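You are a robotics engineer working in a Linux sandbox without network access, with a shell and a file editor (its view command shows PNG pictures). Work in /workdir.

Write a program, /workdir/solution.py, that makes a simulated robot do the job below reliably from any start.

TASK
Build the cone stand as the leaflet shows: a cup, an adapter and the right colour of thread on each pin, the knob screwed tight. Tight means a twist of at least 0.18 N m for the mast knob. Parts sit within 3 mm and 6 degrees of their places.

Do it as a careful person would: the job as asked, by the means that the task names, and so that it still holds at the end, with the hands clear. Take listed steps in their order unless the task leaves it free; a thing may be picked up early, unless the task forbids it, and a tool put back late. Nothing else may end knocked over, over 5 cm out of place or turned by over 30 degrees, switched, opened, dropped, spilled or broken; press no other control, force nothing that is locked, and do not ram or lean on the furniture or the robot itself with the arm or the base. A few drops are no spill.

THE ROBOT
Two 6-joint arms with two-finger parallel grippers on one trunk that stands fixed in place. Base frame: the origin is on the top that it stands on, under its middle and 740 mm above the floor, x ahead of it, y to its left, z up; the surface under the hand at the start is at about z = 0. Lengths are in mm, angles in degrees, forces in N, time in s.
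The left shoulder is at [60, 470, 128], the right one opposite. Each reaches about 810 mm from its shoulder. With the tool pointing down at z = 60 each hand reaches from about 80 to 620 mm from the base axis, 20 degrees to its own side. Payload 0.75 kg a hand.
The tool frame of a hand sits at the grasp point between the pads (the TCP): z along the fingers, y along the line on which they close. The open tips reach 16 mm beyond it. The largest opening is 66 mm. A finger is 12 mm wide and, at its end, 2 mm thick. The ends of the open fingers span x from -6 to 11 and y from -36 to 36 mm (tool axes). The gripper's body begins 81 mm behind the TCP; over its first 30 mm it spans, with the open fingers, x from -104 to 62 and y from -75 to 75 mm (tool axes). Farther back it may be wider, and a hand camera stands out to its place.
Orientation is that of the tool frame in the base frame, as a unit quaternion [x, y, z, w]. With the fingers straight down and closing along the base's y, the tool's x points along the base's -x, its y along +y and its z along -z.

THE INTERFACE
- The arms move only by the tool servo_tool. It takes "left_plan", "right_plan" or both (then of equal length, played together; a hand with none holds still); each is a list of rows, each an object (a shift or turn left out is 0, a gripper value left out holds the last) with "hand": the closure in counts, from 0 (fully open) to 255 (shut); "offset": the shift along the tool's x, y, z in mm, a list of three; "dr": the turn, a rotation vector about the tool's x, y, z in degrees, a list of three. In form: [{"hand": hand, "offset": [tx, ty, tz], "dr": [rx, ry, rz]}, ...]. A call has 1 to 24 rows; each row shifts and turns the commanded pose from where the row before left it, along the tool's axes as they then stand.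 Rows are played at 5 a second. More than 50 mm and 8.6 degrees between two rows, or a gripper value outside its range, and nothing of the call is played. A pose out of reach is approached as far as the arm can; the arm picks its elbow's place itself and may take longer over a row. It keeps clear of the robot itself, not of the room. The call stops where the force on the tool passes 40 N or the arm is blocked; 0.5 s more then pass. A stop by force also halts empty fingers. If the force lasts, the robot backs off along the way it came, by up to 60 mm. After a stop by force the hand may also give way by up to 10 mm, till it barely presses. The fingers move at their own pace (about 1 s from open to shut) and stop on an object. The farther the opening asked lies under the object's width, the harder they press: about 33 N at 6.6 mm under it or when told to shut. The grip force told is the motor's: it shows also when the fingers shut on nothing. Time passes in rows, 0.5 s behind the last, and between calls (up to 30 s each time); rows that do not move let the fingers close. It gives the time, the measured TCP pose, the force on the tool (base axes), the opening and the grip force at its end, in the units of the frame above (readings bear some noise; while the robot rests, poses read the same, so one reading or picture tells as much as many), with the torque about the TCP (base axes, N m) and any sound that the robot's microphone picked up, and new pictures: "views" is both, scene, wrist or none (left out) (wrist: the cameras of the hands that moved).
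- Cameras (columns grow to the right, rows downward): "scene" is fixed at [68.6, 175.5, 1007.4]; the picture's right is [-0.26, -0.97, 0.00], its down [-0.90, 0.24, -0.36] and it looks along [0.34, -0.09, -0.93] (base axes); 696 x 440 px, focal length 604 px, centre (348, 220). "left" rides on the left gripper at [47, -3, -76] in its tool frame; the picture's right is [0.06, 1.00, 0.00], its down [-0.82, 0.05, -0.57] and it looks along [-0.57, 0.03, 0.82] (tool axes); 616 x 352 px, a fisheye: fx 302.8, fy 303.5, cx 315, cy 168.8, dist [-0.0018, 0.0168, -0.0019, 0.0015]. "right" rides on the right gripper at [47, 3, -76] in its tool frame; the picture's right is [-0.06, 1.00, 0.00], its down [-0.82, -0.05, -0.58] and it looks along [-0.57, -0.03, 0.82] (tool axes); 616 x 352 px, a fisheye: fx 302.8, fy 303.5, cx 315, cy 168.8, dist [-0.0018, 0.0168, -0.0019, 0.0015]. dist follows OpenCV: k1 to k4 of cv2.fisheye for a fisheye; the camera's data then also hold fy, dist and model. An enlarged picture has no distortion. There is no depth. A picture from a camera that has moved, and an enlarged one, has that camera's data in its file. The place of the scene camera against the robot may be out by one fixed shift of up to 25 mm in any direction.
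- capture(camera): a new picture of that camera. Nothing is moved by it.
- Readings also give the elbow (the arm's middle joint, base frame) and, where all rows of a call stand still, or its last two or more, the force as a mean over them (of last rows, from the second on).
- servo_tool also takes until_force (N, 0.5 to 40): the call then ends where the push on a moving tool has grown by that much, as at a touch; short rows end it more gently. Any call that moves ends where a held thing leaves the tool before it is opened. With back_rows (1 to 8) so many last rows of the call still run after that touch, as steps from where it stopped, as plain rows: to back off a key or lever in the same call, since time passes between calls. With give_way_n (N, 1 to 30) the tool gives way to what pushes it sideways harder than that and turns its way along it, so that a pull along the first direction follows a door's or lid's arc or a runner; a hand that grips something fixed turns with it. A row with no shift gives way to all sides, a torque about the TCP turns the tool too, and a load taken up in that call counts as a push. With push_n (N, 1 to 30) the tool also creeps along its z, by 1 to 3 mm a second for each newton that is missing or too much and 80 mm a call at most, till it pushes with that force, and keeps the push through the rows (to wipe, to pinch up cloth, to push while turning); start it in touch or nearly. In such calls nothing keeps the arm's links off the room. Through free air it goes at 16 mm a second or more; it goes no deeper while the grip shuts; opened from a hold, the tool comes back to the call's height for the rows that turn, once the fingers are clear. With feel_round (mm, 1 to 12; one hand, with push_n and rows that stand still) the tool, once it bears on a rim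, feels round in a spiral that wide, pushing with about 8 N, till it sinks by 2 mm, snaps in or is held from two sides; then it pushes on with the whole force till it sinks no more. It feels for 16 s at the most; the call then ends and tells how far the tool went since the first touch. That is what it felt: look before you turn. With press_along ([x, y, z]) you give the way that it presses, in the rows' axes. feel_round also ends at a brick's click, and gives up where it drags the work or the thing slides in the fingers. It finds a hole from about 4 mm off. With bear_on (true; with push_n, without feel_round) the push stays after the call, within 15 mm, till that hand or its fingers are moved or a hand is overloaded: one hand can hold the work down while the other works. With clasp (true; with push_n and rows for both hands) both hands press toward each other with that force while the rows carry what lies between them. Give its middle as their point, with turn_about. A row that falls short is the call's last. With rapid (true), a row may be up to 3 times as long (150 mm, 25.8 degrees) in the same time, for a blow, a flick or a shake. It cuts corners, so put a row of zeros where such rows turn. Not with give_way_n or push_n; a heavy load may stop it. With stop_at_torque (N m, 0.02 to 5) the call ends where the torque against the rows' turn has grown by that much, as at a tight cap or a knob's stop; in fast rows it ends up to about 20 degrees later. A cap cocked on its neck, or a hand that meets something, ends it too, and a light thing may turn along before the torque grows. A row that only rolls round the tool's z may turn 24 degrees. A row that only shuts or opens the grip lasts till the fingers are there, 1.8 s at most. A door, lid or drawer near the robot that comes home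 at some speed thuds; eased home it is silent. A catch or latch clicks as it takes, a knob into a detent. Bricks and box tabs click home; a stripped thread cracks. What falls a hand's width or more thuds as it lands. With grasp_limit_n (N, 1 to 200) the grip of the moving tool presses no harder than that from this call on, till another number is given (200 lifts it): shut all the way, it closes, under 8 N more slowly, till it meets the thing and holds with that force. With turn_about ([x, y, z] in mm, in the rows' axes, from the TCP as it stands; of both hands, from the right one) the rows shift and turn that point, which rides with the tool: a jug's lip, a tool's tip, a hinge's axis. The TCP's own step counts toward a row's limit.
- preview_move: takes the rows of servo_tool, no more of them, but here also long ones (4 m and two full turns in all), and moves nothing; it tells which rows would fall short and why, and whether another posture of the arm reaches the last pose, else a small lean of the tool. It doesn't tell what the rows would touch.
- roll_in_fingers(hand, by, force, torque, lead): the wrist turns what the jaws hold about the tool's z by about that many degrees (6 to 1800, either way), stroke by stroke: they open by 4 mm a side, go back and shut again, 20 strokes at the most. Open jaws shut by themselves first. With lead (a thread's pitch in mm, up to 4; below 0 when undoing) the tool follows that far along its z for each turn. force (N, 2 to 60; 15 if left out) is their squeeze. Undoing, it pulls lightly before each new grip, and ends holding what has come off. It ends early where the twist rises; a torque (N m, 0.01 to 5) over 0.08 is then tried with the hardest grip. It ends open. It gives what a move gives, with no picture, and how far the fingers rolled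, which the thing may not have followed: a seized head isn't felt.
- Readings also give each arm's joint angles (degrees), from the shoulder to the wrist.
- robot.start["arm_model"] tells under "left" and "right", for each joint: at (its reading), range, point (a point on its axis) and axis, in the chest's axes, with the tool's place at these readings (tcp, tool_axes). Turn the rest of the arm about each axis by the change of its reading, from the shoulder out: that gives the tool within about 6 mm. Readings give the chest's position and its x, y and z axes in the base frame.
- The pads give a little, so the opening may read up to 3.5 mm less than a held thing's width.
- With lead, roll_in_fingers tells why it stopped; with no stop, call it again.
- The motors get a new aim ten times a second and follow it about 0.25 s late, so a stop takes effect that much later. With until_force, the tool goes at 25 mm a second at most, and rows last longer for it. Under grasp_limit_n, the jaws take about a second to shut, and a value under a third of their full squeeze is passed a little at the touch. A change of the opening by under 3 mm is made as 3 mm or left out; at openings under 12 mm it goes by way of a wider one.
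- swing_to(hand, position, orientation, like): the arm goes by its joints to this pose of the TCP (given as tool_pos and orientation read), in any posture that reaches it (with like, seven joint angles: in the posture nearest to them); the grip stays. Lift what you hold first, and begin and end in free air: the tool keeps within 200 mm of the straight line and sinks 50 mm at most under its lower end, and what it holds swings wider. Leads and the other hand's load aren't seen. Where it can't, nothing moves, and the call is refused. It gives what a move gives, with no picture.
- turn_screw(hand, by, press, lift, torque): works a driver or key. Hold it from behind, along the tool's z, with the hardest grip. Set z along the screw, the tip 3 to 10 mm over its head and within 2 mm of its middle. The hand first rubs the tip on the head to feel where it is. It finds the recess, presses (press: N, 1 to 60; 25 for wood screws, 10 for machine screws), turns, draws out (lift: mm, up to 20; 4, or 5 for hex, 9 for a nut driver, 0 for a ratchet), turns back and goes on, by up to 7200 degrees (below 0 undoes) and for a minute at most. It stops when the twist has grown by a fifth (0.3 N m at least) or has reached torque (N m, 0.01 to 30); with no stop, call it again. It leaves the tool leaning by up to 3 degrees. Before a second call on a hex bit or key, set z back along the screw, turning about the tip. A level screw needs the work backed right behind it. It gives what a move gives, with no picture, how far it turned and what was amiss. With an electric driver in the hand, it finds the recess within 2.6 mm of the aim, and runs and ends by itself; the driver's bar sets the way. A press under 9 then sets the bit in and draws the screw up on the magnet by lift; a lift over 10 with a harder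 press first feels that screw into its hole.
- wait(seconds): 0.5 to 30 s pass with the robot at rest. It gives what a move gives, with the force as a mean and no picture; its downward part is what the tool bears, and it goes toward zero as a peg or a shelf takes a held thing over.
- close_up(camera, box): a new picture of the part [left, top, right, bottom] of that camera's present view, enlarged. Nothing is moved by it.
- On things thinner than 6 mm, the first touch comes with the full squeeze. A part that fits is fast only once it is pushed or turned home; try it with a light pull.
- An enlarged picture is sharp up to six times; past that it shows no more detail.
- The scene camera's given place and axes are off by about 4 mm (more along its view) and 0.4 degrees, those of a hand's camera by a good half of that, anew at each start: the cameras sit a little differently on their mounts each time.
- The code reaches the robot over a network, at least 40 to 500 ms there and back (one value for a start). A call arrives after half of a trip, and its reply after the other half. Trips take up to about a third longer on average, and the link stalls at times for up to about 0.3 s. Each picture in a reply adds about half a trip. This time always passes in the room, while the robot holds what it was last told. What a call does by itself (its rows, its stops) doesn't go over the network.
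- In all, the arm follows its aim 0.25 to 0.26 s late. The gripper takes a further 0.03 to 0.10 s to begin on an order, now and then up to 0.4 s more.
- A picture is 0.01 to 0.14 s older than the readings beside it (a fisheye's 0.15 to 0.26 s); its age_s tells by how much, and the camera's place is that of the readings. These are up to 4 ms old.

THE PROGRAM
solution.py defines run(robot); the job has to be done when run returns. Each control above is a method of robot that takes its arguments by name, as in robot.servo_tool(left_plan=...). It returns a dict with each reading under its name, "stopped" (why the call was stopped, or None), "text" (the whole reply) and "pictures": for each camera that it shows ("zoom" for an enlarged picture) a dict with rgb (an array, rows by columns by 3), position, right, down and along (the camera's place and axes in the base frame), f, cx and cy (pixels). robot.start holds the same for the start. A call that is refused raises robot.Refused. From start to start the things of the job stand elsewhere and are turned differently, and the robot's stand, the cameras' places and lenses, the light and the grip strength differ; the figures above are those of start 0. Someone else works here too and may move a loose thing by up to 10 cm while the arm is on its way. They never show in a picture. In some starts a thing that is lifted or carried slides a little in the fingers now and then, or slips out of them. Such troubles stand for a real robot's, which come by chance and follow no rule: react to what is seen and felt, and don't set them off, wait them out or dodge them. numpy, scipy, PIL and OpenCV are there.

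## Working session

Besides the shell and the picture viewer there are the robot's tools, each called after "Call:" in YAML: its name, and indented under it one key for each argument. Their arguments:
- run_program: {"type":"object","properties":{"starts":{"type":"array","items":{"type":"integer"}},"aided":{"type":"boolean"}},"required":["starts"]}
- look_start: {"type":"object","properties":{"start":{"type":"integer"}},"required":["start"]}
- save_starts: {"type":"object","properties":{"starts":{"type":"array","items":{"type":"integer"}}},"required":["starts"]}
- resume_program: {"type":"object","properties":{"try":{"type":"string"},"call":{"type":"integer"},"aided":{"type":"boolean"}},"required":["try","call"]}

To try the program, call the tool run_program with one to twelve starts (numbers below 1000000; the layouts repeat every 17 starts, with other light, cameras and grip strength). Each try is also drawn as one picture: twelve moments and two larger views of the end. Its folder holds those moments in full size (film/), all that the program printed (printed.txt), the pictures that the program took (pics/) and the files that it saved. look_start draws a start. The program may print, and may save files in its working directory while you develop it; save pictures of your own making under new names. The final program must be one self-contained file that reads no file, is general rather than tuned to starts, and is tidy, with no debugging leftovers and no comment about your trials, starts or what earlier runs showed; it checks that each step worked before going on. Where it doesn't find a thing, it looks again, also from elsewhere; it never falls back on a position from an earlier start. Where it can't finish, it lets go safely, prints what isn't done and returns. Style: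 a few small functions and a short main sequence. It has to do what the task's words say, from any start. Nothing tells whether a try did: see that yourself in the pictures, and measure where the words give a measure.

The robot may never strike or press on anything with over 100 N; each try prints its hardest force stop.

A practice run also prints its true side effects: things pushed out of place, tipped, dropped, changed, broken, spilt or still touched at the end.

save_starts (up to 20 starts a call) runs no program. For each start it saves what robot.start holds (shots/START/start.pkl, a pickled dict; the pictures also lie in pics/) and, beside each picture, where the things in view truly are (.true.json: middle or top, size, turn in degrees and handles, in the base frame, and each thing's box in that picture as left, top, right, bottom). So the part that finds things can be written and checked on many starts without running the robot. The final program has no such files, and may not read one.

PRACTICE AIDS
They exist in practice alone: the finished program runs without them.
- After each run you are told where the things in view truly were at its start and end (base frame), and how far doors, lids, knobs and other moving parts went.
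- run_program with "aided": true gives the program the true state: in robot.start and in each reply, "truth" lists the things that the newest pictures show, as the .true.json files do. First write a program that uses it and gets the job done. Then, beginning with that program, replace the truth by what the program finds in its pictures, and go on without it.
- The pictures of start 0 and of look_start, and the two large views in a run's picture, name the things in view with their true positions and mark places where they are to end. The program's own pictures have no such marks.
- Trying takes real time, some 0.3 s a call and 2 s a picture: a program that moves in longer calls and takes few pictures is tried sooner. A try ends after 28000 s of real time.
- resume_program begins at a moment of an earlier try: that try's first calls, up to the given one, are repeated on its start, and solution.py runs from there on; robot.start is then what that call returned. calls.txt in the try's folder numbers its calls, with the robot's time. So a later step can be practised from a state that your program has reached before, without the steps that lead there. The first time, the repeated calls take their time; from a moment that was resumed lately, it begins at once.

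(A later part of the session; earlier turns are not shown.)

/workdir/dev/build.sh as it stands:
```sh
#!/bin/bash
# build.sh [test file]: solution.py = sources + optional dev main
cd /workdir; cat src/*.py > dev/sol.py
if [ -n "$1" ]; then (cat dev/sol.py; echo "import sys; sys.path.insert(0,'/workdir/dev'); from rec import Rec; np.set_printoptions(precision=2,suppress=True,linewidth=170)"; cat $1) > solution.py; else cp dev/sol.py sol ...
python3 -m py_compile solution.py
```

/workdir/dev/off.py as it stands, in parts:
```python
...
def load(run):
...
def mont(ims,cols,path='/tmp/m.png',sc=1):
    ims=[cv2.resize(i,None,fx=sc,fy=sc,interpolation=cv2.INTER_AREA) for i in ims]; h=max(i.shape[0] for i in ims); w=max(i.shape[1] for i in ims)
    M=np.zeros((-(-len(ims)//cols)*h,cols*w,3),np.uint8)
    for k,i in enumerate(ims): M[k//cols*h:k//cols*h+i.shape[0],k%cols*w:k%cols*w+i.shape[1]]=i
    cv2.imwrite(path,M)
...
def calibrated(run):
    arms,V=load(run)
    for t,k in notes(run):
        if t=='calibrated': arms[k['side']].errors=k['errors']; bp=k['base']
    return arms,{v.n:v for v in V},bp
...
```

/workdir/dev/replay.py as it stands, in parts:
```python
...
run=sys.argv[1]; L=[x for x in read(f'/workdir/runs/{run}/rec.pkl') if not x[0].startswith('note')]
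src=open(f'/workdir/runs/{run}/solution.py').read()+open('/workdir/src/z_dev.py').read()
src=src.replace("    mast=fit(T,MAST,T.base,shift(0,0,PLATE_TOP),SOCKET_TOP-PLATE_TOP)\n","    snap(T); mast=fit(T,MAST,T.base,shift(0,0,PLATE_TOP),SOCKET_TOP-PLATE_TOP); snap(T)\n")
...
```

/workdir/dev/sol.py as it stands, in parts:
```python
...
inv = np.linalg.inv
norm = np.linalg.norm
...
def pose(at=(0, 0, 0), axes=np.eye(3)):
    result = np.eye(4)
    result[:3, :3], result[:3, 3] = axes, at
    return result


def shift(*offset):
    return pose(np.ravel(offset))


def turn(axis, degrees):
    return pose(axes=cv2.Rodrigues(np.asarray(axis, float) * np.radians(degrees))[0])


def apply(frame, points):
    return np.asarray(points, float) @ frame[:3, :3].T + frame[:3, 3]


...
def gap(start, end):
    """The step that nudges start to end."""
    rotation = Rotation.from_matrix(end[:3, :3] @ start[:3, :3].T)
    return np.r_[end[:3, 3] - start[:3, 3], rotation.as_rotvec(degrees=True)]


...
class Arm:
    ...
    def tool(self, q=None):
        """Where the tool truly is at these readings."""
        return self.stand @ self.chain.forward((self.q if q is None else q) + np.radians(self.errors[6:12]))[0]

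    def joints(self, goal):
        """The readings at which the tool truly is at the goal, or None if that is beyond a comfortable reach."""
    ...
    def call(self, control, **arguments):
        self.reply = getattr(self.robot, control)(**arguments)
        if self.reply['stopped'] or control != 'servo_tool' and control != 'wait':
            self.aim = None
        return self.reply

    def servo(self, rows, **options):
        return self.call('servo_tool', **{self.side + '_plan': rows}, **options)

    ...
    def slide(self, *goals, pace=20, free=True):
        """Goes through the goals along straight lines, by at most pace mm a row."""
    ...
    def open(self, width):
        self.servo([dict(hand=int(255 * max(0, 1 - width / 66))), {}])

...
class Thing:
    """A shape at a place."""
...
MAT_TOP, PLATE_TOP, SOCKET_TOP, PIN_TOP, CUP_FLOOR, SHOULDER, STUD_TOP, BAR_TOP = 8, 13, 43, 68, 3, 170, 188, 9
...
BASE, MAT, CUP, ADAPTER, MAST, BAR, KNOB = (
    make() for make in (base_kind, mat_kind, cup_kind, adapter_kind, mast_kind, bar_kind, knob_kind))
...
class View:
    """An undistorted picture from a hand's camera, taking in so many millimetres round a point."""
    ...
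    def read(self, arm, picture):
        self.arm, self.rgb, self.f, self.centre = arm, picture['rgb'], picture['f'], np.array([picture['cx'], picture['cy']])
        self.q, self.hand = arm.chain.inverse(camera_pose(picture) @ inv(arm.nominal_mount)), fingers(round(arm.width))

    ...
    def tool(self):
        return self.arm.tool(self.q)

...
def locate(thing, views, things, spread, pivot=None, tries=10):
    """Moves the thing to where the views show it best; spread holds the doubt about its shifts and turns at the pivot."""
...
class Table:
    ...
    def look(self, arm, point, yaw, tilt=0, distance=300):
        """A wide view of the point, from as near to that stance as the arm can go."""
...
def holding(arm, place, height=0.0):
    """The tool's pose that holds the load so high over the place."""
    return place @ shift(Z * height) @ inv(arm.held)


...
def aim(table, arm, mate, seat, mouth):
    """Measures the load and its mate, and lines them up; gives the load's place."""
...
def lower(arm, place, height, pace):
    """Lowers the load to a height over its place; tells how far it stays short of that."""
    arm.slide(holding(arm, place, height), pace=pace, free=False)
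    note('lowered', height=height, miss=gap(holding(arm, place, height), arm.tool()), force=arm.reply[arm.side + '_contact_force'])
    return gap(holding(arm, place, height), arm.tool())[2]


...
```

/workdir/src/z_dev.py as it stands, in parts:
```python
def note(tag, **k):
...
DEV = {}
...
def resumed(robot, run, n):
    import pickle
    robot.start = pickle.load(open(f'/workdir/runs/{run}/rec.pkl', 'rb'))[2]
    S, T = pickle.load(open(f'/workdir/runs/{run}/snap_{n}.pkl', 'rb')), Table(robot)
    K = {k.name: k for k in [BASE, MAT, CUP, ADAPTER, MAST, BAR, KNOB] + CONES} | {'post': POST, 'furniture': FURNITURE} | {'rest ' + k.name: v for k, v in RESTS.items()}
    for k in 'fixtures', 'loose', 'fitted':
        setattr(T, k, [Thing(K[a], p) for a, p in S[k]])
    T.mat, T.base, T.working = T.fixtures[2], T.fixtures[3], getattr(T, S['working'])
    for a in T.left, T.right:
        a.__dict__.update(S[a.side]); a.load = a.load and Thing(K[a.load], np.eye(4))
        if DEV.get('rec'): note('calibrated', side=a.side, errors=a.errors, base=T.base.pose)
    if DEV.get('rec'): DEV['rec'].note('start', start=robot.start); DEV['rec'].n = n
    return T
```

```bash
cd /workdir && ls runs/014_start0 runs/014_start0/film | head -60; tail -70 runs/014_start0/log.txt; tail -30 runs/014_start0/calls.txt | cut -c1-220; cat dev/off.py dev/sf.py
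```

```text
runs/014_start0:
calls.txt
film
film.png
log.txt
pics
printed.txt
rec.pkl
snap_384.pkl
snap_401.pkl
snap_437.pkl
snap_474.pkl
snap_475.pkl
solution.py

runs/014_start0/film:
00_728s.png
01_728s.png
02_767s.png
03_767s.png
04_808s.png
05_808s.png
06_851s.png
07_851s.png
08_896s.png
09_896s.png
10_918s.png
11_918s.png
0 calibrated side=left errors=[ 0.   -0.    1.22  0.04  0.05  0.02  0.12 -0.03  0.37 -2.77 -0.79 -2.02  2.87 -0.33  0.23 -0.32 -0.2   0.03] base=[381.37 156.29   8.    -0.     0.   -89.61]
0 calibrated side=right errors=[ 9.94  1.74  2.17 -0.09 -0.15  0.04  0.28  0.04  0.18  0.27 -0.67  0.64  2.57  3.09 -1.31  0.11  0.06 -0.02] base=[381.37 156.29   8.    -0.     0.   -89.61]
384 snap fitted=13
384 plan kind=bar side=left cost=4.97 grasp=[ -0.    0.   12.5   0.  180.    0. ] start=[492.39 157.96  18.61  -0.72   0.77 -89.28] end=[381.37 156.29 191.    -0.     0.   -89.61]
389   fit sight bar score=0.95 tries=2 moved=[ 0.03 -0.08  0.05  0.25 -0.1   0.02]
400 shut miss=[-1.3   1.31 -2.9   0.4   0.24 -0.23] width=21.20 force=33.20
401 snap fitted=13
403   fit gauge bar score=0.83 tries=2 moved=[ 0.31 -0.61  0.39 -0.52 -0.12  0.14]
404   fit aim mast score=0.83 tries=2 moved=[ 2.04  0.1  -0.11  0.05 -0.07 -0.23]
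408 settled miss=[ 0.06 -0.22  1.31 -0.3  -0.22  0.07]
409 lowered height=9 miss=[ 0.48  0.08 -1.09  0.12  0.03 -0.23] force=[ 1.8 -2.4  0.7]
410 lowered height=-1 miss=[-0.83  0.91  8.32 -0.76 -0.73  0.2 ] force=[-1.6  1.3  5.7]
413   fit gauge bar score=0.81 tries=2 moved=[ 0.    0.   -0.03 -0.11  0.03  0.02]
414   fit aim mast score=0.79 tries=10 moved=[-0.17 -0.41 -0.1  -0.03 -0.01 -0.13]
422 settled miss=[ 0.24  0.18 -0.67  0.09  0.02 -0.23]
423 lowered height=9 miss=[ 0.78 -0.21 -0.67 -0.14 -0.24  0.04] force=[ 2.8 -1.4  1.1]
424 lowered height=-1 miss=[ 0.36  0.01  8.35 -0.78 -0.9   0.07] force=[ 1.5 -0.8  6.7]
427   fit gauge bar score=0.85 tries=2 moved=[-0.01  0.04  1.69  0.1   0.35  0.16]
428   fit aim mast score=0.80 tries=2 moved=[ 0.19  0.05 -0.07  0.02 -0.04  0.01]
431 settled miss=[ 0.35  0.13 -0.89  0.01 -0.09  0.08]
432 lowered height=9 miss=[-0.72  0.51  1.58 -0.06 -0.01 -0.11] force=[-1.6  0.4 -2. ]
433 lowered height=-1 miss=[-0.49  0.58  1.68  0.02  0.06  0.04] force=[ 0.  -0.6  0.4]
437   fit sight bar score=0.91 tries=2 moved=[ 0.94 -0.5   0.59  0.29  0.11 -0.02]
437 fitted kind=bar miss=[0.45 0.08 1.27 0.31 0.18 0.03]
437 snap fitted=14
437 plan kind=knob side=right cost=5.07 grasp=[ -0.   0.  20.   0. 180.   0.] start=[305.6 -74.    8.    0.    0.   30. ] end=[170.   0.   0.   0.   0.  75.]
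442   fit sight knob score=0.81 tries=2 moved=[-0.05  1.1  -0.57 -0.41 -0.79 -0.05]
447 shut miss=[ 0.69  0.15  0.15  0.18 -0.03 -0.12] width=24.20 force=18.00
450   fit gauge knob score=0.74 tries=10 moved=[-0.05  1.47 -0.62 -0.16 -0.49  0.08]
456   fit sight knob score=0.78 tries=10 moved=[ 1.   -0.4  -0.74 -0.15 -0.83  0.12]
456 plan kind=knob side=left cost=4.87 grasp=[ -0.   0.  20.   0. 180.   0.] start=[171.58   0.39  -0.37   0.12  -1.01  -0.06] end=[383.04 155.92 199.72   0.13  -0.07 -89.97]
460   fit sight knob score=0.84 tries=2 moved=[ 1.43 -1.07  0.7   0.41  0.09  0.07]
466 shut miss=[-0.95  0.34 -0.33  0.17  0.15  0.04] width=24.40 force=18.30
470   fit gauge knob score=0.74 tries=10 moved=[ 0.58 -0.61 -0.77  0.16 -0.35  0.05]
471   fit aim mast score=0.85 tries=2 moved=[ 0.1  -0.13  0.05 -0.03  0.05 -0.01]
474 settled miss=[ 0.4  -0.25  0.81 -0.38 -0.28 -0.09]
474 snap fitted=14
475 lowered height=4 miss=[ 1.29 -1.6   5.73 -0.94 -0.87 -0.08] force=[ 3.3 -3.7  7.1]
475 snap fitted=14
477   [roll_in_fingers stopped: the grip shut on nothing]
477 rolled z=[ 1.7   1.01 27.75] w=0.00 keys=['stopped' 'text' 'time' 'left_tool_pos' 'left_orientation' 'left_contact_force' 'left_mean force' 'left_ft_torque' 'left_grip_width' 'left_finger_force' 'left_joint angles' 'left_elbow'
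 'right_tool_pos' 'right_orientation' 'right_contact_force' 'right_mean force' 'right_ft_torque' 'right_grip_width' 'right_finger_force' 'right_joint angles' 'right_elbow' 'chest position'
 'chest axes' 'heard' 'fingers rolled' 'strokes' 'pictures' 'wall' 'cpu' 'n']
449 846.8 s servo_tool
450 846.8 s close_up
451 849.0 s servo_tool
452 851.0 s servo_tool
453 852.2 s servo_tool
454 854.6 s servo_tool
455 856.0 s servo_tool
456 856.1 s close_up
457 861.8 s servo_tool
458 867.1 s servo_tool
459 868.1 s servo_tool
460 868.2 s close_up
461 869.7 s servo_tool
462 872.5 s servo_tool
463 874.3 s servo_tool
464 875.7 s servo_tool
465 877.1 s servo_tool
466 879.3 s servo_tool
467 881.5 s servo_tool
468 887.1 s servo_tool
469 887.9 s servo_tool
470 888.0 s close_up
471 888.2 s close_up
472 890.4 s servo_tool
473 892.1 s servo_tool
474 893.5 s servo_tool
475 896.2 s servo_tool
476 896.2 s close_up
477 917.8 s roll_in_fingers
478 918.0 s close_up
"""dev: offline replay helpers"""
import sys,time,pickle; sys.path.insert(0,'/workdir/dev')
import sol; from sol import *; from rec import read; import tab
np.set_printoptions(precision=2,suppress=True,linewidth=170)
class FakeRobot:
    def __init__(s,start): s.start=start
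def load(run):
    L=read(f'/workdir/runs/{run}/rec.pkl'); rb=FakeRobot(([k['start'] for n,k,r in L if n=='note:start']+[L[0][2]])[0]); arms={s:Arm(rb,s) for s in('left','right')}; views=[]; tag=None; n=0
    for name,k,r in L[1:]:
        if name.startswith('note'):
            if name=='note:view': tag=k.get('name')
            continue
        n=r.get('n',n+1)
        if name=='close_up' and k['camera']!='scene':
            v=View.__new__(View); v.read(arms[k['camera']],r['pictures']['zoom']); v.tag=tag; v.n=n; v.side=k['camera']; views.append(v)
        elif 'left_tool_pos' in r:
            for a in arms.values(): a.reply=r
    return arms,views
def overlay(view,things,others=(),reach=3,sc=1,fingers=False,**o):
    im=cv2.resize(view.rgb[...,::-1],None,fx=sc,fy=sc,interpolation=cv2.INTER_CUBIC)
    dot=lambda p,c,r=14: cv2.circle(im,tuple(int(v) for v in ((p+.5)*sc-.5)*16),r,c,-1,cv2.LINE_AA,4)
    for t in things:
        fr=inv(view.camera)@t.pose; rows=t.shape.edges; f=np.einsum('ni,nki->nk',inv(fr)[:3,3]-rows[:,0],rows[:,2:4])>0; rows=rows[f[:,0]!=f[:,1]]
        rows=rows[view.shows(apply(t.pose,rows[:,0]),{t,*others},**o)]
        for p in view.pixels(apply(fr,rows[:,0])): dot(p,(0,0,255))
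        tr=Trace(view,t,others,reach,**o)
        for p,m in zip(view.pixels(apply(fr,tr.points)),tr.misses()):
            if abs(m)<1: dot(p,(0,255,0))
    if fingers:
        P=apply(inv(view.camera)@view.tool,view.hand.skin); P=P[P[:,2]>3]
        for p in view.pixels(P):
            if abs(p).max()<2000: dot(p,(255,0,255),10)
    cv2.putText(im,str(getattr(view,'n','')),(3,16),0,.6,(255,0,255),2)
    return im
def mont(ims,cols,path='/tmp/m.png',sc=1):
    ims=[cv2.resize(i,None,fx=sc,fy=sc,interpolation=cv2.INTER_AREA) for i in ims]; h=max(i.shape[0] for i in ims); w=max(i.shape[1] for i in ims)
    M=np.zeros((-(-len(ims)//cols)*h,cols*w,3),np.uint8)
    for k,i in enumerate(ims): M[k//cols*h:k//cols*h+i.shape[0],k%cols*w:k%cols*w+i.shape[1]]=i
    cv2.imwrite(path,M)
def notes(run):
    return [(n[5:],k) for n,k,r in read(f'/workdir/runs/{run}/rec.pkl') if n.startswith('note')]
def calibrated(run):
    arms,V=load(run)
    for t,k in notes(run):
        if t=='calibrated': arms[k['side']].errors=k['errors']; bp=k['base']
    return arms,{v.n:v for v in V},bp
KINDS={k.name:k for k in [BASE,MAT,CUP,ADAPTER,MAST,BAR,KNOB]+CONES}
def fits(run):
    """recorded fits: dicts with live views and things"""
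    arms,V,bp=calibrated(run); out=[]
    for t,k in notes(run):
        if t=='fit':
            k=dict(k); k['n']=k['views'][-1]; k['views']=[V[n] for n in k['views']]; k['things']=[Thing(KINDS[n],p) for n,p in k['things']]; k['run']=run; out.append(k)
    return out
def refit(k,**o):
    t=Thing(KINDS[k['kind']],k['start']); s=locate(t,k['views'],k['things'],o.pop('spread',k['spread']),k['pivot'],**o); return t,s
def show(k,t=None,**o):
    t=t or Thing(KINDS[k['kind']],k['end']); im=overlay(k['views'][-1],[t],k['things'],**o)
    cv2.putText(im,k['run'],(60,16),0,.5,(255,0,255),1); return im
"""sf.py run n n n: overlays of recorded fits, refitted with the present code"""
from off import *
F=fits(sys.argv[1]); ims=[]
for n in sys.argv[2:]:
    for k in F:
        if k['n']==int(n):
            t,s=refit(k); print(n,k['kind'],k['why'],'was %.2f now %.2f'%(k['score'],s),gap(inv(k['pivot'])@k['start'],inv(k['pivot'])@t.pose)); ims.append(show(k,t))
mont(ims,2 if len(ims)<5 else 3,sc=1 if len(ims)<5 else .8)
```

```bash
cd /workdir/dev && cat > /tmp/a.py <<'E'
from off import *
L=read('/workdir/runs/014_start0/rec.pkl')
for n,k,r in L:
    if r and r.get('n') in (474,475,477): print(r['n'],n,str(k)[:300],'\n',r['text'][:1500],'\n')
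arms,V,bp=calibrated('014_start0')
mont([V[n].rgb[...,::-1] for n in (470,471,476,478)],2)
E
PYTHONPATH=. python3 /tmp/a.py; cat ../runs/014_start0/printed.txt | tail -30 | cut -c1-300; ls ../shots/0/ ../shots/0/pics; python3 -c "
import json;d=json.load(open('../shots/0/pics/000_scene.true.json'))
for t in d if isinstance(d,list) else d.get('things',d): print(t)
" | cut -c1-400
```

```text
time: 917.8
left_tool_pos: [376.9, 149.2, 228.6]
left_orientation: [0.153, 0.988, -0.01, -0.014]
left_contact_force: [0.1, -0.2, 0.4]
left_mean force: [0.63, -0.45, 0.51]
left_ft_torque: [0.01, 0.03, -0.02]
left_grip_width: 0.0
left_finger_force: 10.6
left_joint angles: [44.5, 19.3, 0.0, 63.7, 1.9, 97.6, 27.1]
left_elbow: [171.0, 361.1, 392.1]
right_tool_pos: [228.3, -424.3, 249.2]
right_orientation: [-0.179, 0.984, -0.003, -0.004]
right_contact_force: [0.8, 0.0, -0.3]
right_mean force: [-0.06, -0.18, 0.17]
right_ft_torque: [-0.01, 0.0, 0.0]
right_grip_width: 66.0
right_finger_force: 0.0
right_joint angles: [15.5, -34.5, 0.0, 116.9, -0.2, 98.2, -5.2]
right_elbow: [-56.9, -502.1, 409.2]
chest
../shots/0/:
pics
start.pkl

../shots/0/pics:
000_left.json
000_left.png
000_left.true.json
000_right.json
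000_right.png
000_right.true.json
000_scene.json
000_scene.png
000_scene.true.json
{'name': 'cone stand base', 'centre': [377.0, 150.0, 42.0], 'size': [300.0, 80.0, 68.0], 'yaw': -90.0, 'tilt': 0, 'foot_top_z': [8.0, 76.0], 'box': [220, 227, 399, 296]}
{'name': 'spool cup', 'centre': [487.0, 355.0, 14.0], 'size': [51.0, 51.0, 11.0], 'yaw': 90.0, 'tilt': 0, 'foot_top_z': [8.0, 19.0], 'box': [166, 222, 196, 251]}
{'name': 'cone adapter', 'centre': [322.0, 360.0, 26.0], 'size': [22.0, 22.0, 36.0], 'yaw': 90.0, 'tilt': 0, 'foot_top_z': [8.0, 44.0], 'box': [186, 319, 199, 333]}
{'name': 'red embroidery cone', 'centre': [495.0, -225.0, 17.0], 'size': [41.0, 39.0, 66.0], 'yaw': 168.0, 'tilt': 95, 'foot_top_z': [-5.0, 40.0], 'box': [470, 141, 511, 164]}
{'name': 'spool cup', 'centre': [405.0, 355.0, 14.0], 'size': [51.0, 51.0, 11.0], 'yaw': 90.0, 'tilt': 0, 'foot_top_z': [8.0, 19.0], 'box': [173, 265, 205, 295]}
{'name': 'cone adapter', 'centre': [254.0, 360.0, 26.0], 'size': [22.0, 22.0, 36.0], 'yaw': 90.0, 'tilt': 0, 'foot_top_z': [8.0, 44.0]}
{'name': 'yellow embroidery cone', 'centre': [434.0, -40.0, 41.0], 'size': [41.0, 39.0, 66.0], 'yaw': -78.0, 'tilt': 0, 'foot_top_z': [8.0, 74.0], 'box': [396, 187, 417, 220]}
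{'name': 'spool cup', 'centre': [487.0, 435.0, 14.0], 'size': [51.0, 51.0, 11.0], 'yaw': 90.0, 'tilt': 0, 'foot_top_z': [8.0, 19.0], 'box': [120, 234, 151, 263]}
{'name': 'cone adapter', 'centre': [322.0, 430.0, 26.0], 'size': [22.0, 22.0, 36.0], 'yaw': 90.0, 'tilt': 0, 'foot_top_z': [8.0, 44.0], 'box': [143, 331, 161, 346]}
{'name': 'green embroidery cone', 'centre': [369.0, -119.0, 41.0], 'size': [41.0, 39.0, 66.0], 'yaw': -89.0, 'tilt': 0, 'foot_top_z': [8.0, 74.0], 'box': [446, 210, 473, 242]}
{'name': 'spool cup', 'centre': [405.0, 435.0, 14.0], 'size': [51.0, 51.0, 11.0], 'yaw': 90.0, 'tilt': 0, 'foot_top_z': [8.0, 19.0], 'box': [127, 277, 159, 308]}
{'name': 'cone adapter', 'centre': [254.0, 430.0, 26.0], 'size': [22.0, 22.0, 36.0], 'yaw': 90.0, 'tilt': 0, 'foot_top_z': [8.0, 44.0], 'box': [149, 374, 164, 387]}
{'name': 'blue embroidery cone', 'centre': [367.0, -55.0, 41.0], 'size': [41.0, 39.0, 66.0], 'yaw': 90.0, 'tilt': 0, 'foot_top_z': [8.0, 74.0], 'box': [412, 220, 437, 252]}
{'name': 'square mast', 'centre': [267.0, 146.0, 24.0], 'size': [12.0, 12.0, 188.0], 'yaw': 127.0, 'tilt': 90, 'foot_top_z': [18.0, 30.0], 'box': [271, 308, 383, 343]}
{'name': 'thread guide bar', 'centre': [487.0, 150.0, 23.0], 'size': [258.0, 22.0, 9.0], 'yaw': -90.0, 'tilt': 0, 'foot_top_z': [18.0, 27.0], 'box': [221, 198, 298, 230]}
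{'name': 'mast knob', 'centre': [297.0, -79.0, 16.0], 'size': [26.0, 26.0, 16.0], 'yaw': 25.0, 'tilt': 0, 'foot_top_z': [8.0, 24.0], 'box': [442, 265, 459, 281]}Traceback (most recent call last):
  File "/tmp/a.py", line 1, in <module>
    from off import *
  File "/workdir/dev/off.py", line 3, in <module>
    import sol; from sol import *; from rec import read; import tab
    ^^^^^^^^^^
  File "/workdir/dev/sol.py", line 8, in <module>
    import cv2
ModuleNotFoundError: No module named 'cv2'
```

View /tmp/m.png

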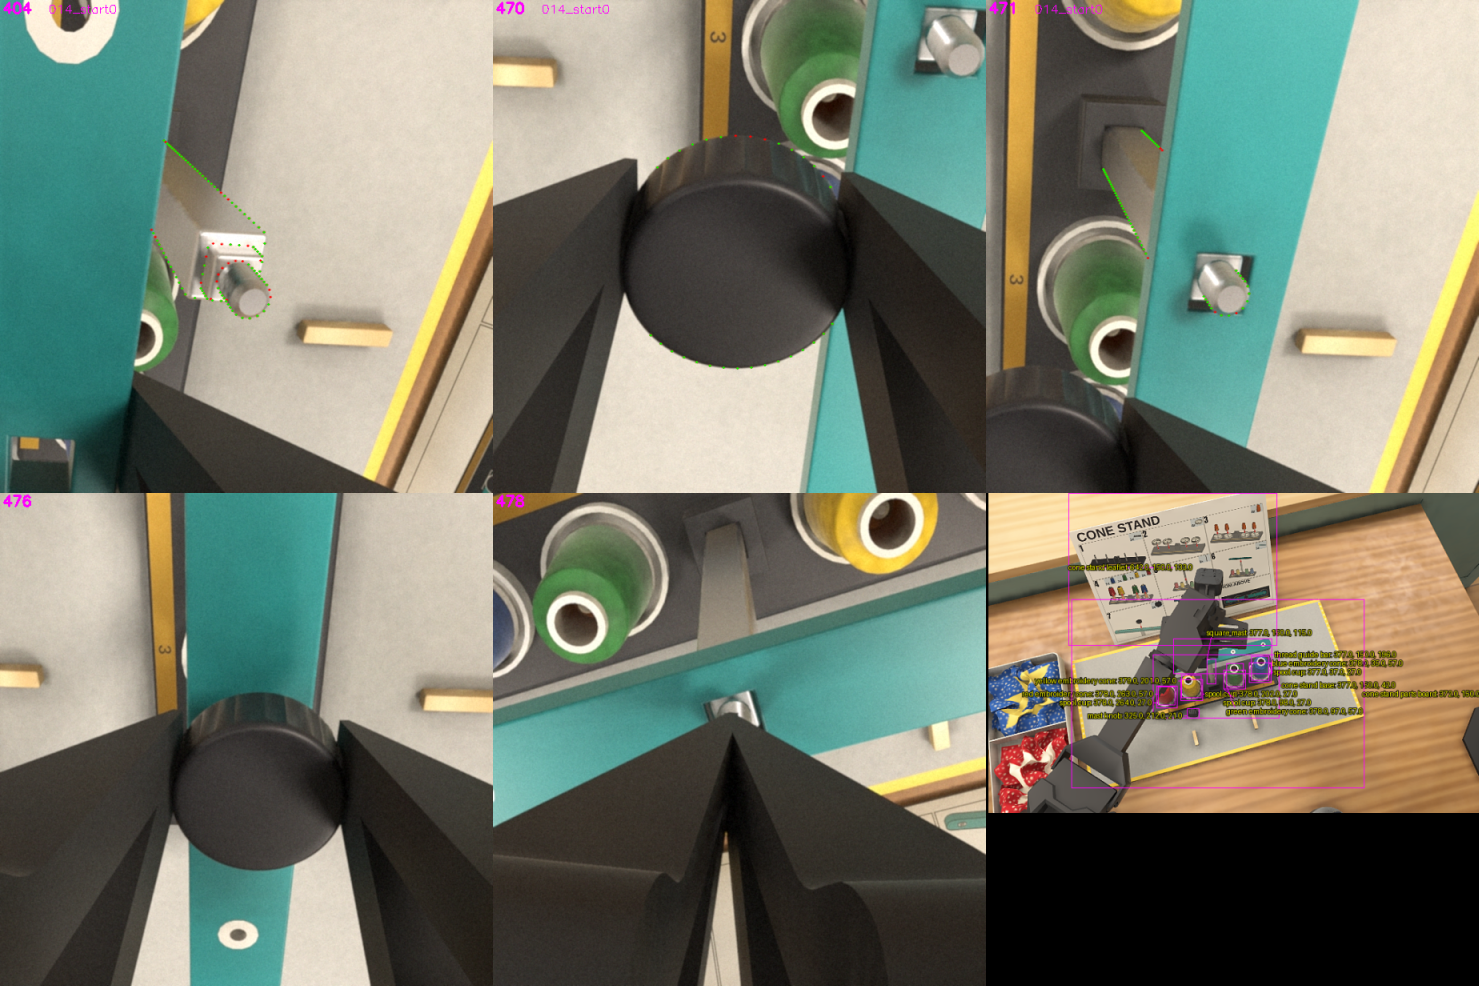

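```bash
cd /workdir/dev && cat > t17.py <<'E'
from off import *
L=read('/workdir/runs/014_start0/rec.pkl')
for n,k,r in L:
    if r and r.get('n') in (474,475,477): print(r['n'],n,str(k)[:200],'\n',{a:b for a,b in r.items() if a.startswith('left') or a in('heard','fingers rolled','strokes','stopped')},'\n', r['text'][-400:])
E
python3 t17.py; ls ../runs/014_start0/pics | head -30; ls ../pics | head
```

```text
474 servo_tool {'left_plan': [{'offset': [-1.9775062928409284, -0.18084641521983258, 3.989820352384669], 'dr': [0.3530917620760784, 0.5577757713311413, 0.2366032283519501]}, {'offset': [-2.842170943040401e-14, 0.0,  
 {'stopped': None, 'left_tool_pos': [376.8, 150.9, 233.6], 'left_orientation': [0.696, 0.718, -0.019, 0.0], 'left_contact_force': [0.9, -1.4, 0.6], 'left_ft_torque': [0.02, 0.04, 0.0], 'left_grip_width': 24.4, 'left_finger_force': 18.3, 'left_joint angles': [44.3, 18.7, 0.0, 63.6, 2.1, 97.7, -43.7], 'left_elbow': [169.0, 363.1, 392.9], "left joints allow a turn about the tool's z of": [130.0, -210.0]} 
 0.003, -0.004]
right_contact_force: [-0.1, -0.4, 0.2]
right_ft_torque: [0.0, -0.03, 0.02]
right_grip_width: 66.0
right_finger_force: 0.0
right_joint angles: [15.4, -34.6, 0.0, 116.9, -0.2, 98.2, -5.2]
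right_elbow: [-56.9, -502.1, 409.2]
left joints allow a turn about the tool's z of: [130.0, -210.0]
chest position: [-0.1, -0.0, 128.1]
chest axes: [[1.0, 0.0, 0.0], [0.0, 1.0, 0.0], [0.0, 0.0, 1.0]]
475 servo_tool {'left_plan': [{'offset': [-0.2463724810532142, 0.4321890597157676, 1.6904992170424293], 'dr': [-0.20477867854430148, -0.31862781860940403, 0.06012417386557761]}, {'offset': [0.09129413067215353, -0.0 
 {'stopped': None, 'left_tool_pos': [377.7, 149.5, 229.5], 'left_orientation': [0.695, 0.718, -0.019, 0.007], 'left_contact_force': [3.3, -3.7, 7.1], 'left_ft_torque': [0.0, -0.01, 0.03], 'left_grip_width': 24.4, 'left_finger_force': 18.4, 'left_joint angles': [44.3, 18.2, 0.0, 65.2, 2.2, 95.8, -43.7], 'left_elbow': [167.0, 365.0, 394.0], "left joints allow a turn about the tool's z of": [130.0, -210.0]} 
 , -0.004]
right_contact_force: [-0.6, 0.8, -0.1]
right_ft_torque: [0.0, 0.0, 0.01]
right_grip_width: 66.0
right_finger_force: 0.0
right_joint angles: [15.4, -34.6, 0.0, 116.9, -0.2, 98.2, -5.2]
right_elbow: [-56.9, -502.1, 409.2]
left joints allow a turn about the tool's z of: [130.0, -210.0]
chest position: [-0.1, -0.0, 128.1]
chest axes: [[1.0, 0.0, 0.0001], [0.0, 1.0, 0.0], [-0.0001, 0.0, 1.0]]
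477 roll_in_fingers {'hand': 'left', 'by': 1800, 'force': 15, 'torque': 0.25, 'lead': 1.0} 
 {'stopped': 'the grip shut on nothing', 'left_tool_pos': [376.9, 149.2, 228.6], 'left_orientation': [0.153, 0.988, -0.01, -0.014], 'left_contact_force': [0.1, -0.2, 0.4], 'left_mean force': [0.63, -0.45, 0.51], 'left_ft_torque': [0.01, 0.03, -0.02], 'left_grip_width': 0.0, 'left_finger_force': 10.6, 'left_joint angles': [44.5, 19.3, 0.0, 63.7, 1.9, 97.6, 27.1], 'left_elbow': [171.0, 361.1, 392.1], 'heard': 'thud', 'fingers rolled': 110.0, 'strokes': 2} 
 
right_mean force: [-0.06, -0.18, 0.17]
right_ft_torque: [-0.01, 0.0, 0.0]
right_grip_width: 66.0
right_finger_force: 0.0
right_joint angles: [15.5, -34.5, 0.0, 116.9, -0.2, 98.2, -5.2]
right_elbow: [-56.9, -502.1, 409.2]
chest position: [-0.1, -0.0, 128.1]
chest axes: [[1.0, 0.0, 0.0], [0.0, 1.0, 0.0], [0.0, 0.0, 1.0]]
heard: thud
fingers rolled: 110.0
strokes: 2
stopped: the grip shut on nothing
432_zoom.json
432_zoom.png
437_zoom.json
437_zoom.png
452_zoom.json
452_zoom.png
453_zoom.json
453_zoom.png
462_zoom.json
462_zoom.png
463_zoom.json
463_zoom.png
476_zoom.json
476_zoom.png
477_zoom.json
477_zoom.png
487_zoom.json
487_zoom.png
492_zoom.json
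492_zoom.png
500_zoom.json
500_zoom.png
507_zoom.json
507_zoom.png
511_zoom.json
511_zoom.png
521_zoom.json
521_zoom.png
522_zoom.json
522_zoom.png
```

```bash
cd /workdir && python3 - <<'E'
import re
s=open('src/z_dev.py').read()
s=s.replace("""    robot.start = pickle.load(open(f'/workdir/runs/{run}/rec.pkl', 'rb'))[2]
""","""    from rec import read
    L = read(f'/workdir/runs/{run}/rec.pkl')
    robot.start = ([k['start'] for name, k, r in L if name == 'note:start'] + [L[0][2]])[0]
""")
open('src/z_dev.py','w').write(s)
E
cat > dev/x6.py <<'E'
def run(robot):
    robot=DEV['rec']=Rec(robot); T=resumed(robot,'014_start0',474); mast,bar=T.fitted[-2:]
    arm=T.left; mouth=STUD_TOP-SHOULDER-BAR_TOP
    seat0=shift(0,0,SHOULDER+BAR_TOP)
    arm.slide(shift(10*Z)@arm.tool())
    yaw=min(range(0,360,5),key=lambda y: abs(np.degrees((arm.joints(holding(arm,mast.pose@seat0@turn(Z,y),20)) if arm.joints(holding(arm,mast.pose@seat0@turn(Z,y),20)) is not None else np.zeros(6))[5])-155))
    for attempt,(deep,opts) in enumerate([(2,{}),(2,dict(push_n=3)),(4,{}),(2,dict(push_n=8))]):
        place=aim(T,arm,mast,seat0@turn(Z,yaw),mouth)
        lower(arm,place,mouth-deep,2)
        View(arm,apply(place,Z*10),60)
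        for k in range(3):
            r=arm.servo([dict(dr=[0,0,10],offset=[0,0,10/360])]*10+[{}],**opts)
            note('turned',at=(inv(place)@arm.tool()@arm.held)[:3,3],F=r['left_contact_force'],Tq=r['left_ft_torque'],heard=r.get('heard'),stop=r['stopped'],q=r['left_joint angles'][6])
        arm.aim=None
        v=View(arm,apply(place,Z*10),60)
        b=Thing(BAR,bar.pose); locate(b,[v],[],(2,2,3,1,1,1))
        arm.slide(shift(6*Z)@arm.tool(),pace=3,free=False)
        v=View(arm,apply(place,Z*10),60)
        c=Thing(BAR,b.pose); locate(c,[v],[],(2,2,4,1,1,1))
        note('pulled',at=(inv(place)@arm.tool()@arm.held)[:3,3],F=arm.reply['left_contact_force'],bar=gap(b.pose,c.pose),heard=arm.reply.get('heard'))
        if gap(b.pose,c.pose)[2]>2 or (inv(place)@arm.tool()@arm.held)[2,3]<mouth+2:
            arm.slide(shift(-6*Z)@arm.tool(),pace=3,free=False)
            break
        arm.slide(shift(8*Z)@arm.tool())
    else: return
    for i in range(4):
        r=arm.call('roll_in_fingers',hand='left',by=1800,force=15,torque=0.25,lead=1.0)
        note('rolled',at=(inv(place)@arm.tool()@arm.held)[:3,3],w=arm.width,t=r['text'].split('chest axes')[1][60:],Tq=r['left_ft_torque'])
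        View(arm,apply(place,Z*10),60)
        if r['stopped']: break
E
dev/build.sh dev/x6.py && echo ok
```

```text
ok
```

Call:
resume_program:
  try: "014_start0"
  call: 474

```text
start 0: the program ran to its end; ended at 1047 s after 81 calls; force stops 0; side effects: cs knob is still touched; picture: runs/015_start0/film.png
truly, at the start (base frame, mm): cone stand base middle [377.0, 150.0, 42.0], turned -90.0 degrees; spool cup middle [487.0, 355.0, 14.0], turned 90.0 degrees; cone adapter middle [322.0, 360.0, 26.0], turned 90.0 degrees; red embroidery cone middle [495.0, -225.0, 17.0], turned 168.0 degrees; spool cup middle [405.0, 355.0, 14.0], turned 90.0 degrees; cone adapter middle [254.0, 360.0, 26.0], turned 90.0 degrees; yellow embroidery cone middle [434.0, -40.0, 41.0], turned -78.0 degrees; spool cup middle [487.0, 435.0, 14.0], turned 90.0 degrees; cone adapter middle [322.0, 430.0, 26.0], turned 90.0 degrees; green embroidery cone middle [369.0, -119.0, 41.0], turned -89.0 degrees; spool cup middle [405.0, 435.0, 14.0], turned 90.0 degrees; cone adapter middle [254.0, 430.0, 26.0], turned 90.0 degrees; blue embroidery cone middle [367.0, -55.0, 41.0], turned 90.0 degrees; square mast middle [267.0, 146.0, 24.0], turned 127.0 degrees; thread guide bar middle [487.0, 150.0, 23.0], turned -90.0 degrees; mast knob middle [297.0, -79.0, 16.0], turned 25.0 degrees
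truly, at the end (base frame, mm): cone stand base middle [377.0, 150.0, 42.0], turned -90.0 degrees; spool cup middle [378.0, 202.0, 27.0], turned 1.0 degrees; cone adapter middle [378.0, 201.0, 42.0], turned 91.0 degrees; red embroidery cone middle [378.0, 263.0, 57.0], turned -86.0 degrees; spool cup middle [378.0, 264.0, 27.0], turned 9.0 degrees; yellow embroidery cone middle [379.0, 201.0, 57.0], turned -31.0 degrees; spool cup middle [378.0, 98.0, 27.0], turned -30.0 degrees; green embroidery cone middle [379.0, 97.0, 57.0], turned -61.0 degrees; spool cup middle [377.0, 36.0, 27.0], turned -45.0 degrees; cone adapter middle [378.0, 98.0, 42.0], turned 50.0 degrees; blue embroidery cone middle [378.0, 35.0, 57.0], turned 86.0 degrees; square mast middle [377.0, 150.0, 115.0], turned 0.0 degrees; thread guide bar middle [377.0, 150.0, 196.0], turned -91.0 degrees; mast knob middle [379.0, 151.0, 230.0], turned -116.0 degrees; cone stand parts board middle [372.0, 150.0, 9.0], turned -90.0 degrees; cone stand leaflet middle [642.0, 150.0, 133.0], turned -90.0 degrees
```

```bash
cd /workdir; cat runs/015_start0/log.txt | cut -c1-230; cd dev; cat > t17.py <<'E'
from off import *
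arms,V,bp=calibrated(sys.argv[1])
ims=[]
for n in (map(int,sys.argv[2:]) if sys.argv[2:] else V):
    im=V[n].rgb[...,::-1].copy(); cv2.putText(im,str(n),(3,20),0,.8,(255,0,255),2); ims.append(im)
mont(ims,4 if len(ims)>6 else 3,sc=.55 if len(ims)>6 else .75)
E
python3 t17.py 015_start0
```

```text
0 calibrated side=left errors=[ 0.   -0.    1.22  0.04  0.05  0.02  0.12 -0.03  0.37 -2.77 -0.79 -2.02  2.87 -0.33  0.23 -0.32 -0.2   0.03] base=[381.37 156.29   8.    -0.     0.   -89.61]
0 calibrated side=right errors=[ 9.94  1.74  2.17 -0.09 -0.15  0.04  0.28  0.04  0.18  0.27 -0.67  0.64  2.57  3.09 -1.31  0.11  0.06 -0.02] base=[381.37 156.29   8.    -0.     0.   -89.61]
478   fit gauge knob score=0.80 tries=10 moved=[ 0.63  0.03  2.56 -0.12 -1.12  0.  ]
479   fit aim mast score=0.54 tries=10 moved=[-0.37 -0.58 -0.02  0.02  0.09  0.15]
482 settled miss=[-0.46  0.1   1.09 -0.03 -0.17 -0.03]
483 lowered height=7 miss=[-0.38 -0.56  3.06 -0.35 -0.24 -0.14] force=[-0.1  0.9  0.5]
485 turned at=[-0.64  1.19 10.1 ] F=[ 0.4 -0.3  1.5] Tq=[-0.01  0.06  0.03] heard=None stop=None q=56.60
486 turned at=[-0.08  1.54 10.15] F=[-0.4 -1.6  1.2] Tq=[0.08 0.   0.01] heard=None stop=None q=-43.60
487 turned at=[ 0.23 -0.41  9.79] F=[0.7 0.2 0.4] Tq=[-0.02 -0.02  0.03] heard=None stop=None q=-143.40
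488   fit run bar score=0.56 tries=10 moved=[ 0.54  0.06 -0.78 -0.03  0.37 -0.1 ]
491   fit run bar score=0.59 tries=10 moved=[-0.67  0.13  0.01  0.1   0.33 -0.03]
491 pulled at=[-1.13 -1.1  14.2 ] F=[ 1.6 -2.3  1.4] bar=[-0.67  0.13  0.01  0.1   0.33 -0.03] heard=None
496   fit gauge knob score=0.80 tries=10 moved=[-0.09 -0.02  0.1  -0.06 -0.42 -0.  ]
497   fit aim mast score=0.60 tries=10 moved=[-3.21 -1.39 -0.06  0.01  0.02  0.23]
501 settled miss=[-0.23 -0.23  0.32 -0.17 -0.09  0.06]
502 lowered height=7 miss=[ 1.16 -1.6   2.93 -0.52 -0.41  0.09] force=[ 0.9 -1.8  4. ]
504 turned at=[-1.93  0.05  9.66] F=[ 1.  -1.   7.9] Tq=[0.05 0.06 0.01] heard=None stop=None q=56.90
505 turned at=[ 2.67 -4.16  9.8 ] F=[-0.2  1.5  4. ] Tq=[ 0.01 -0.05  0.02] heard=None stop=None q=-42.70
506 turned at=[ 1.4  -3.92  9.75] F=[ 0.9 -1.7  3.8] Tq=[0.03 0.06 0.03] heard=None stop=None q=-143.00
507   fit run bar score=0.51 tries=10 moved=[-2.96 -2.23  0.46  0.31  0.32  0.33]
510   fit run bar score=0.67 tries=10 moved=[ 2.95  2.19 -1.1   0.2   0.32 -0.42]
510 pulled at=[ 2.44 -3.43 15.75] F=[ 0.2  0.4 -0.6] bar=[ 2.95  2.19 -1.1   0.2   0.32 -0.42] heard=None
515   fit gauge knob score=0.80 tries=10 moved=[-0.19  0.05  0.04  0.01 -0.9   0.  ]
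516   fit aim mast score=0.69 tries=10 moved=[ 3.31  1.8   0.1  -0.02 -0.03 -0.09]
525 settled miss=[0.72 0.42 0.14 0.04 0.04 0.03]
526 lowered height=5 miss=[ 1.41 -0.54  4.85 -0.66 -0.59  0.07] force=[ 2.2 -2.1  4.9]
528 turned at=[-1.24  0.28  9.98] F=[ 0.5 -0.9  3.4] Tq=[0.07 0.02 0.  ] heard=None stop=None q=56.40
529 turned at=[0.01 0.32 9.47] F=[0.  0.6 1.1] Tq=[0.   0.   0.04] heard=None stop=None q=-43.70
530 turned at=[ 0.99 -0.41  9.42] F=[0.4 0.2 1. ] Tq=[0.02 0.   0.  ] heard=None stop=None q=-143.40
531   fit run bar score=0.61 tries=10 moved=[-0.81 -1.46 -0.7   0.29  0.41 -0.07]
534   fit run bar score=0.56 tries=10 moved=[ 0.65  1.42 -0.25  0.2   0.08 -0.22]
534 pulled at=[ 1.05 -0.25 14.31] F=[ 0.1  0.1 -0.6] bar=[ 0.65  1.42 -0.25  0.2   0.08 -0.22] heard=None
539   fit gauge knob score=0.80 tries=10 moved=[ 0.09 -0.03  0.   -0.01  0.42 -0.  ]
540   fit aim mast score=0.59 tries=10 moved=[-0.9  -0.02 -0.    0.03  0.14  0.25]
545 settled miss=[ 0.21  0.02 -0.26  0.1   0.11 -0.11]
546 lowered height=7 miss=[ 0.82 -0.75  2.95 -0.32 -0.3   0.11] force=[ 1.3 -1.3  1.8]
548 turned at=[-2.83  0.82  9.62] F=[ 0.6 -1.5 10.5] Tq=[0.05 0.   0.02] heard=None stop=None q=56.50
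549 turned at=[ 0.19 -0.73  9.32] F=[-0.1  1.6  8.2] Tq=[ 0.02 -0.01  0.04] heard=None stop=None q=-43.20
550 turned at=[ 0.12 -2.38  9.51] F=[ 1.1 -0.3  9.4] Tq=[0.01 0.03 0.04] heard=None stop=None q=-143.20
551   fit run bar score=0.58 tries=10 moved=[-0.01 -2.67 -0.8  -0.39  0.26 -0.52]
554   fit run bar score=0.59 tries=10 moved=[ 0.07  2.41  0.81  0.99 -0.04  0.19]
554 pulled at=[ 1.45 -2.9  15.39] F=[-2.   1.8 -1.3] bar=[ 0.07  2.41  0.81  0.99 -0.04  0.19] heard=None
```

View /tmp/m.png

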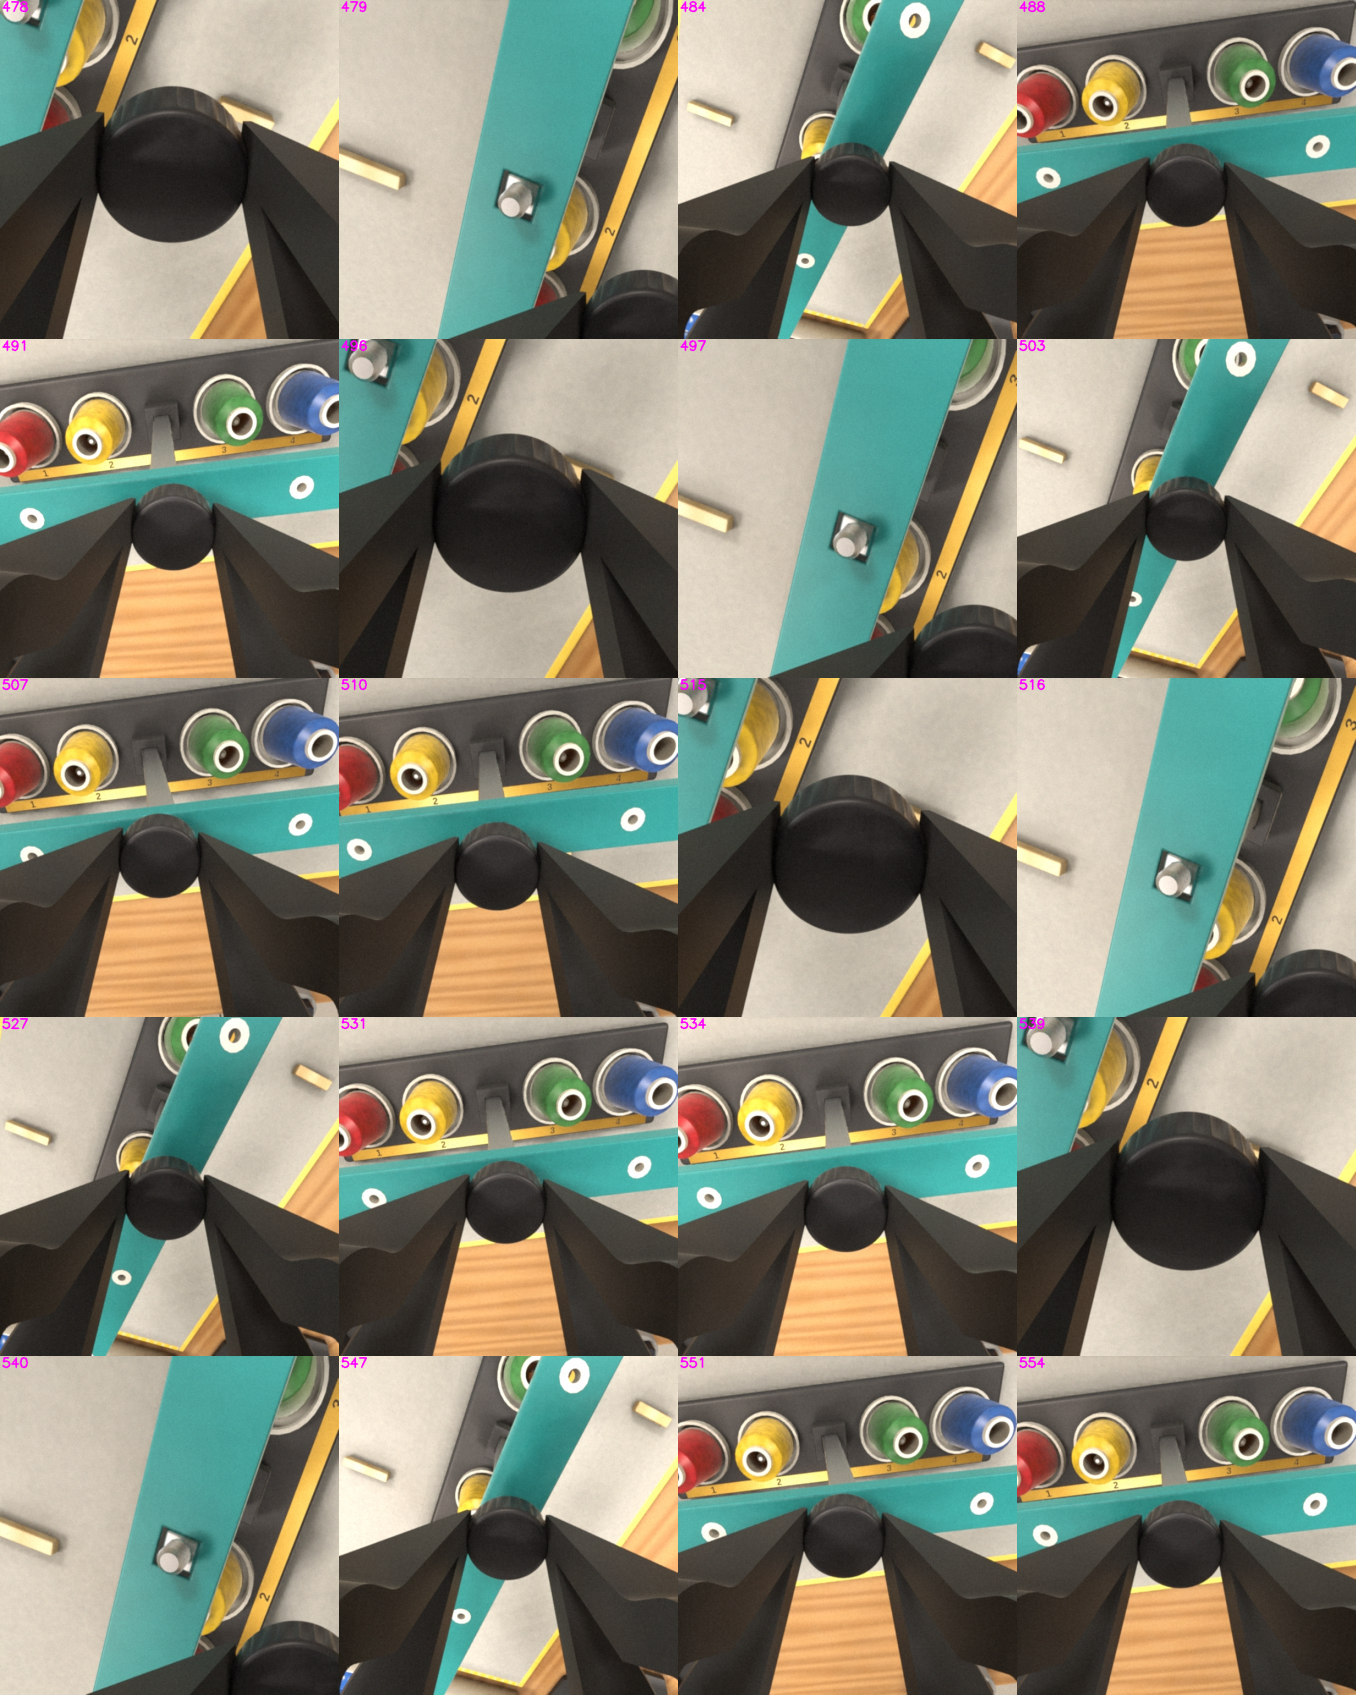

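```bash
cd /workdir && cat > dev/x6.py <<'E'
def run(robot):
    robot=DEV['rec']=Rec(robot); T=resumed(robot,'014_start0',474); mast,bar=T.fitted[-2:]
    arm=T.left; R=T.right; mouth=STUD_TOP-SHOULDER-BAR_TOP
    place=mast.pose@shift(0,0,SHOULDER+BAR_TOP); place=min((place@turn(Z,y) for y in range(360)),key=lambda p: norm(gap(holding(arm,p,13),arm.tool())[3:]))
    P=apply(place,Z*9); T.working=R; R.reply=arm.reply
    def side(yaw):
        T.look(R,P,yaw,62,270); View(R,P,20); note('side',yaw=yaw,cam=(R.tool()@R.mount)[:3,3],at=(inv(place)@arm.tool()@arm.held)[:3,3])
    side(105); side(40)
    arm.call('wait',seconds=.5)
    lower(arm,place,mouth-2,2); View(R,P,20)
    note('at',at=(inv(place)@arm.tool()@arm.held)[:3,3])
    side(105)
    arm.call('wait',seconds=.5)
    arm.slide(holding(arm,place,25)); 
    T.look(R,P+Z*10,105,85,270); View(R,P+Z*15,25)
E
dev/build.sh dev/x6.py && echo ok
```

```text
ok
```

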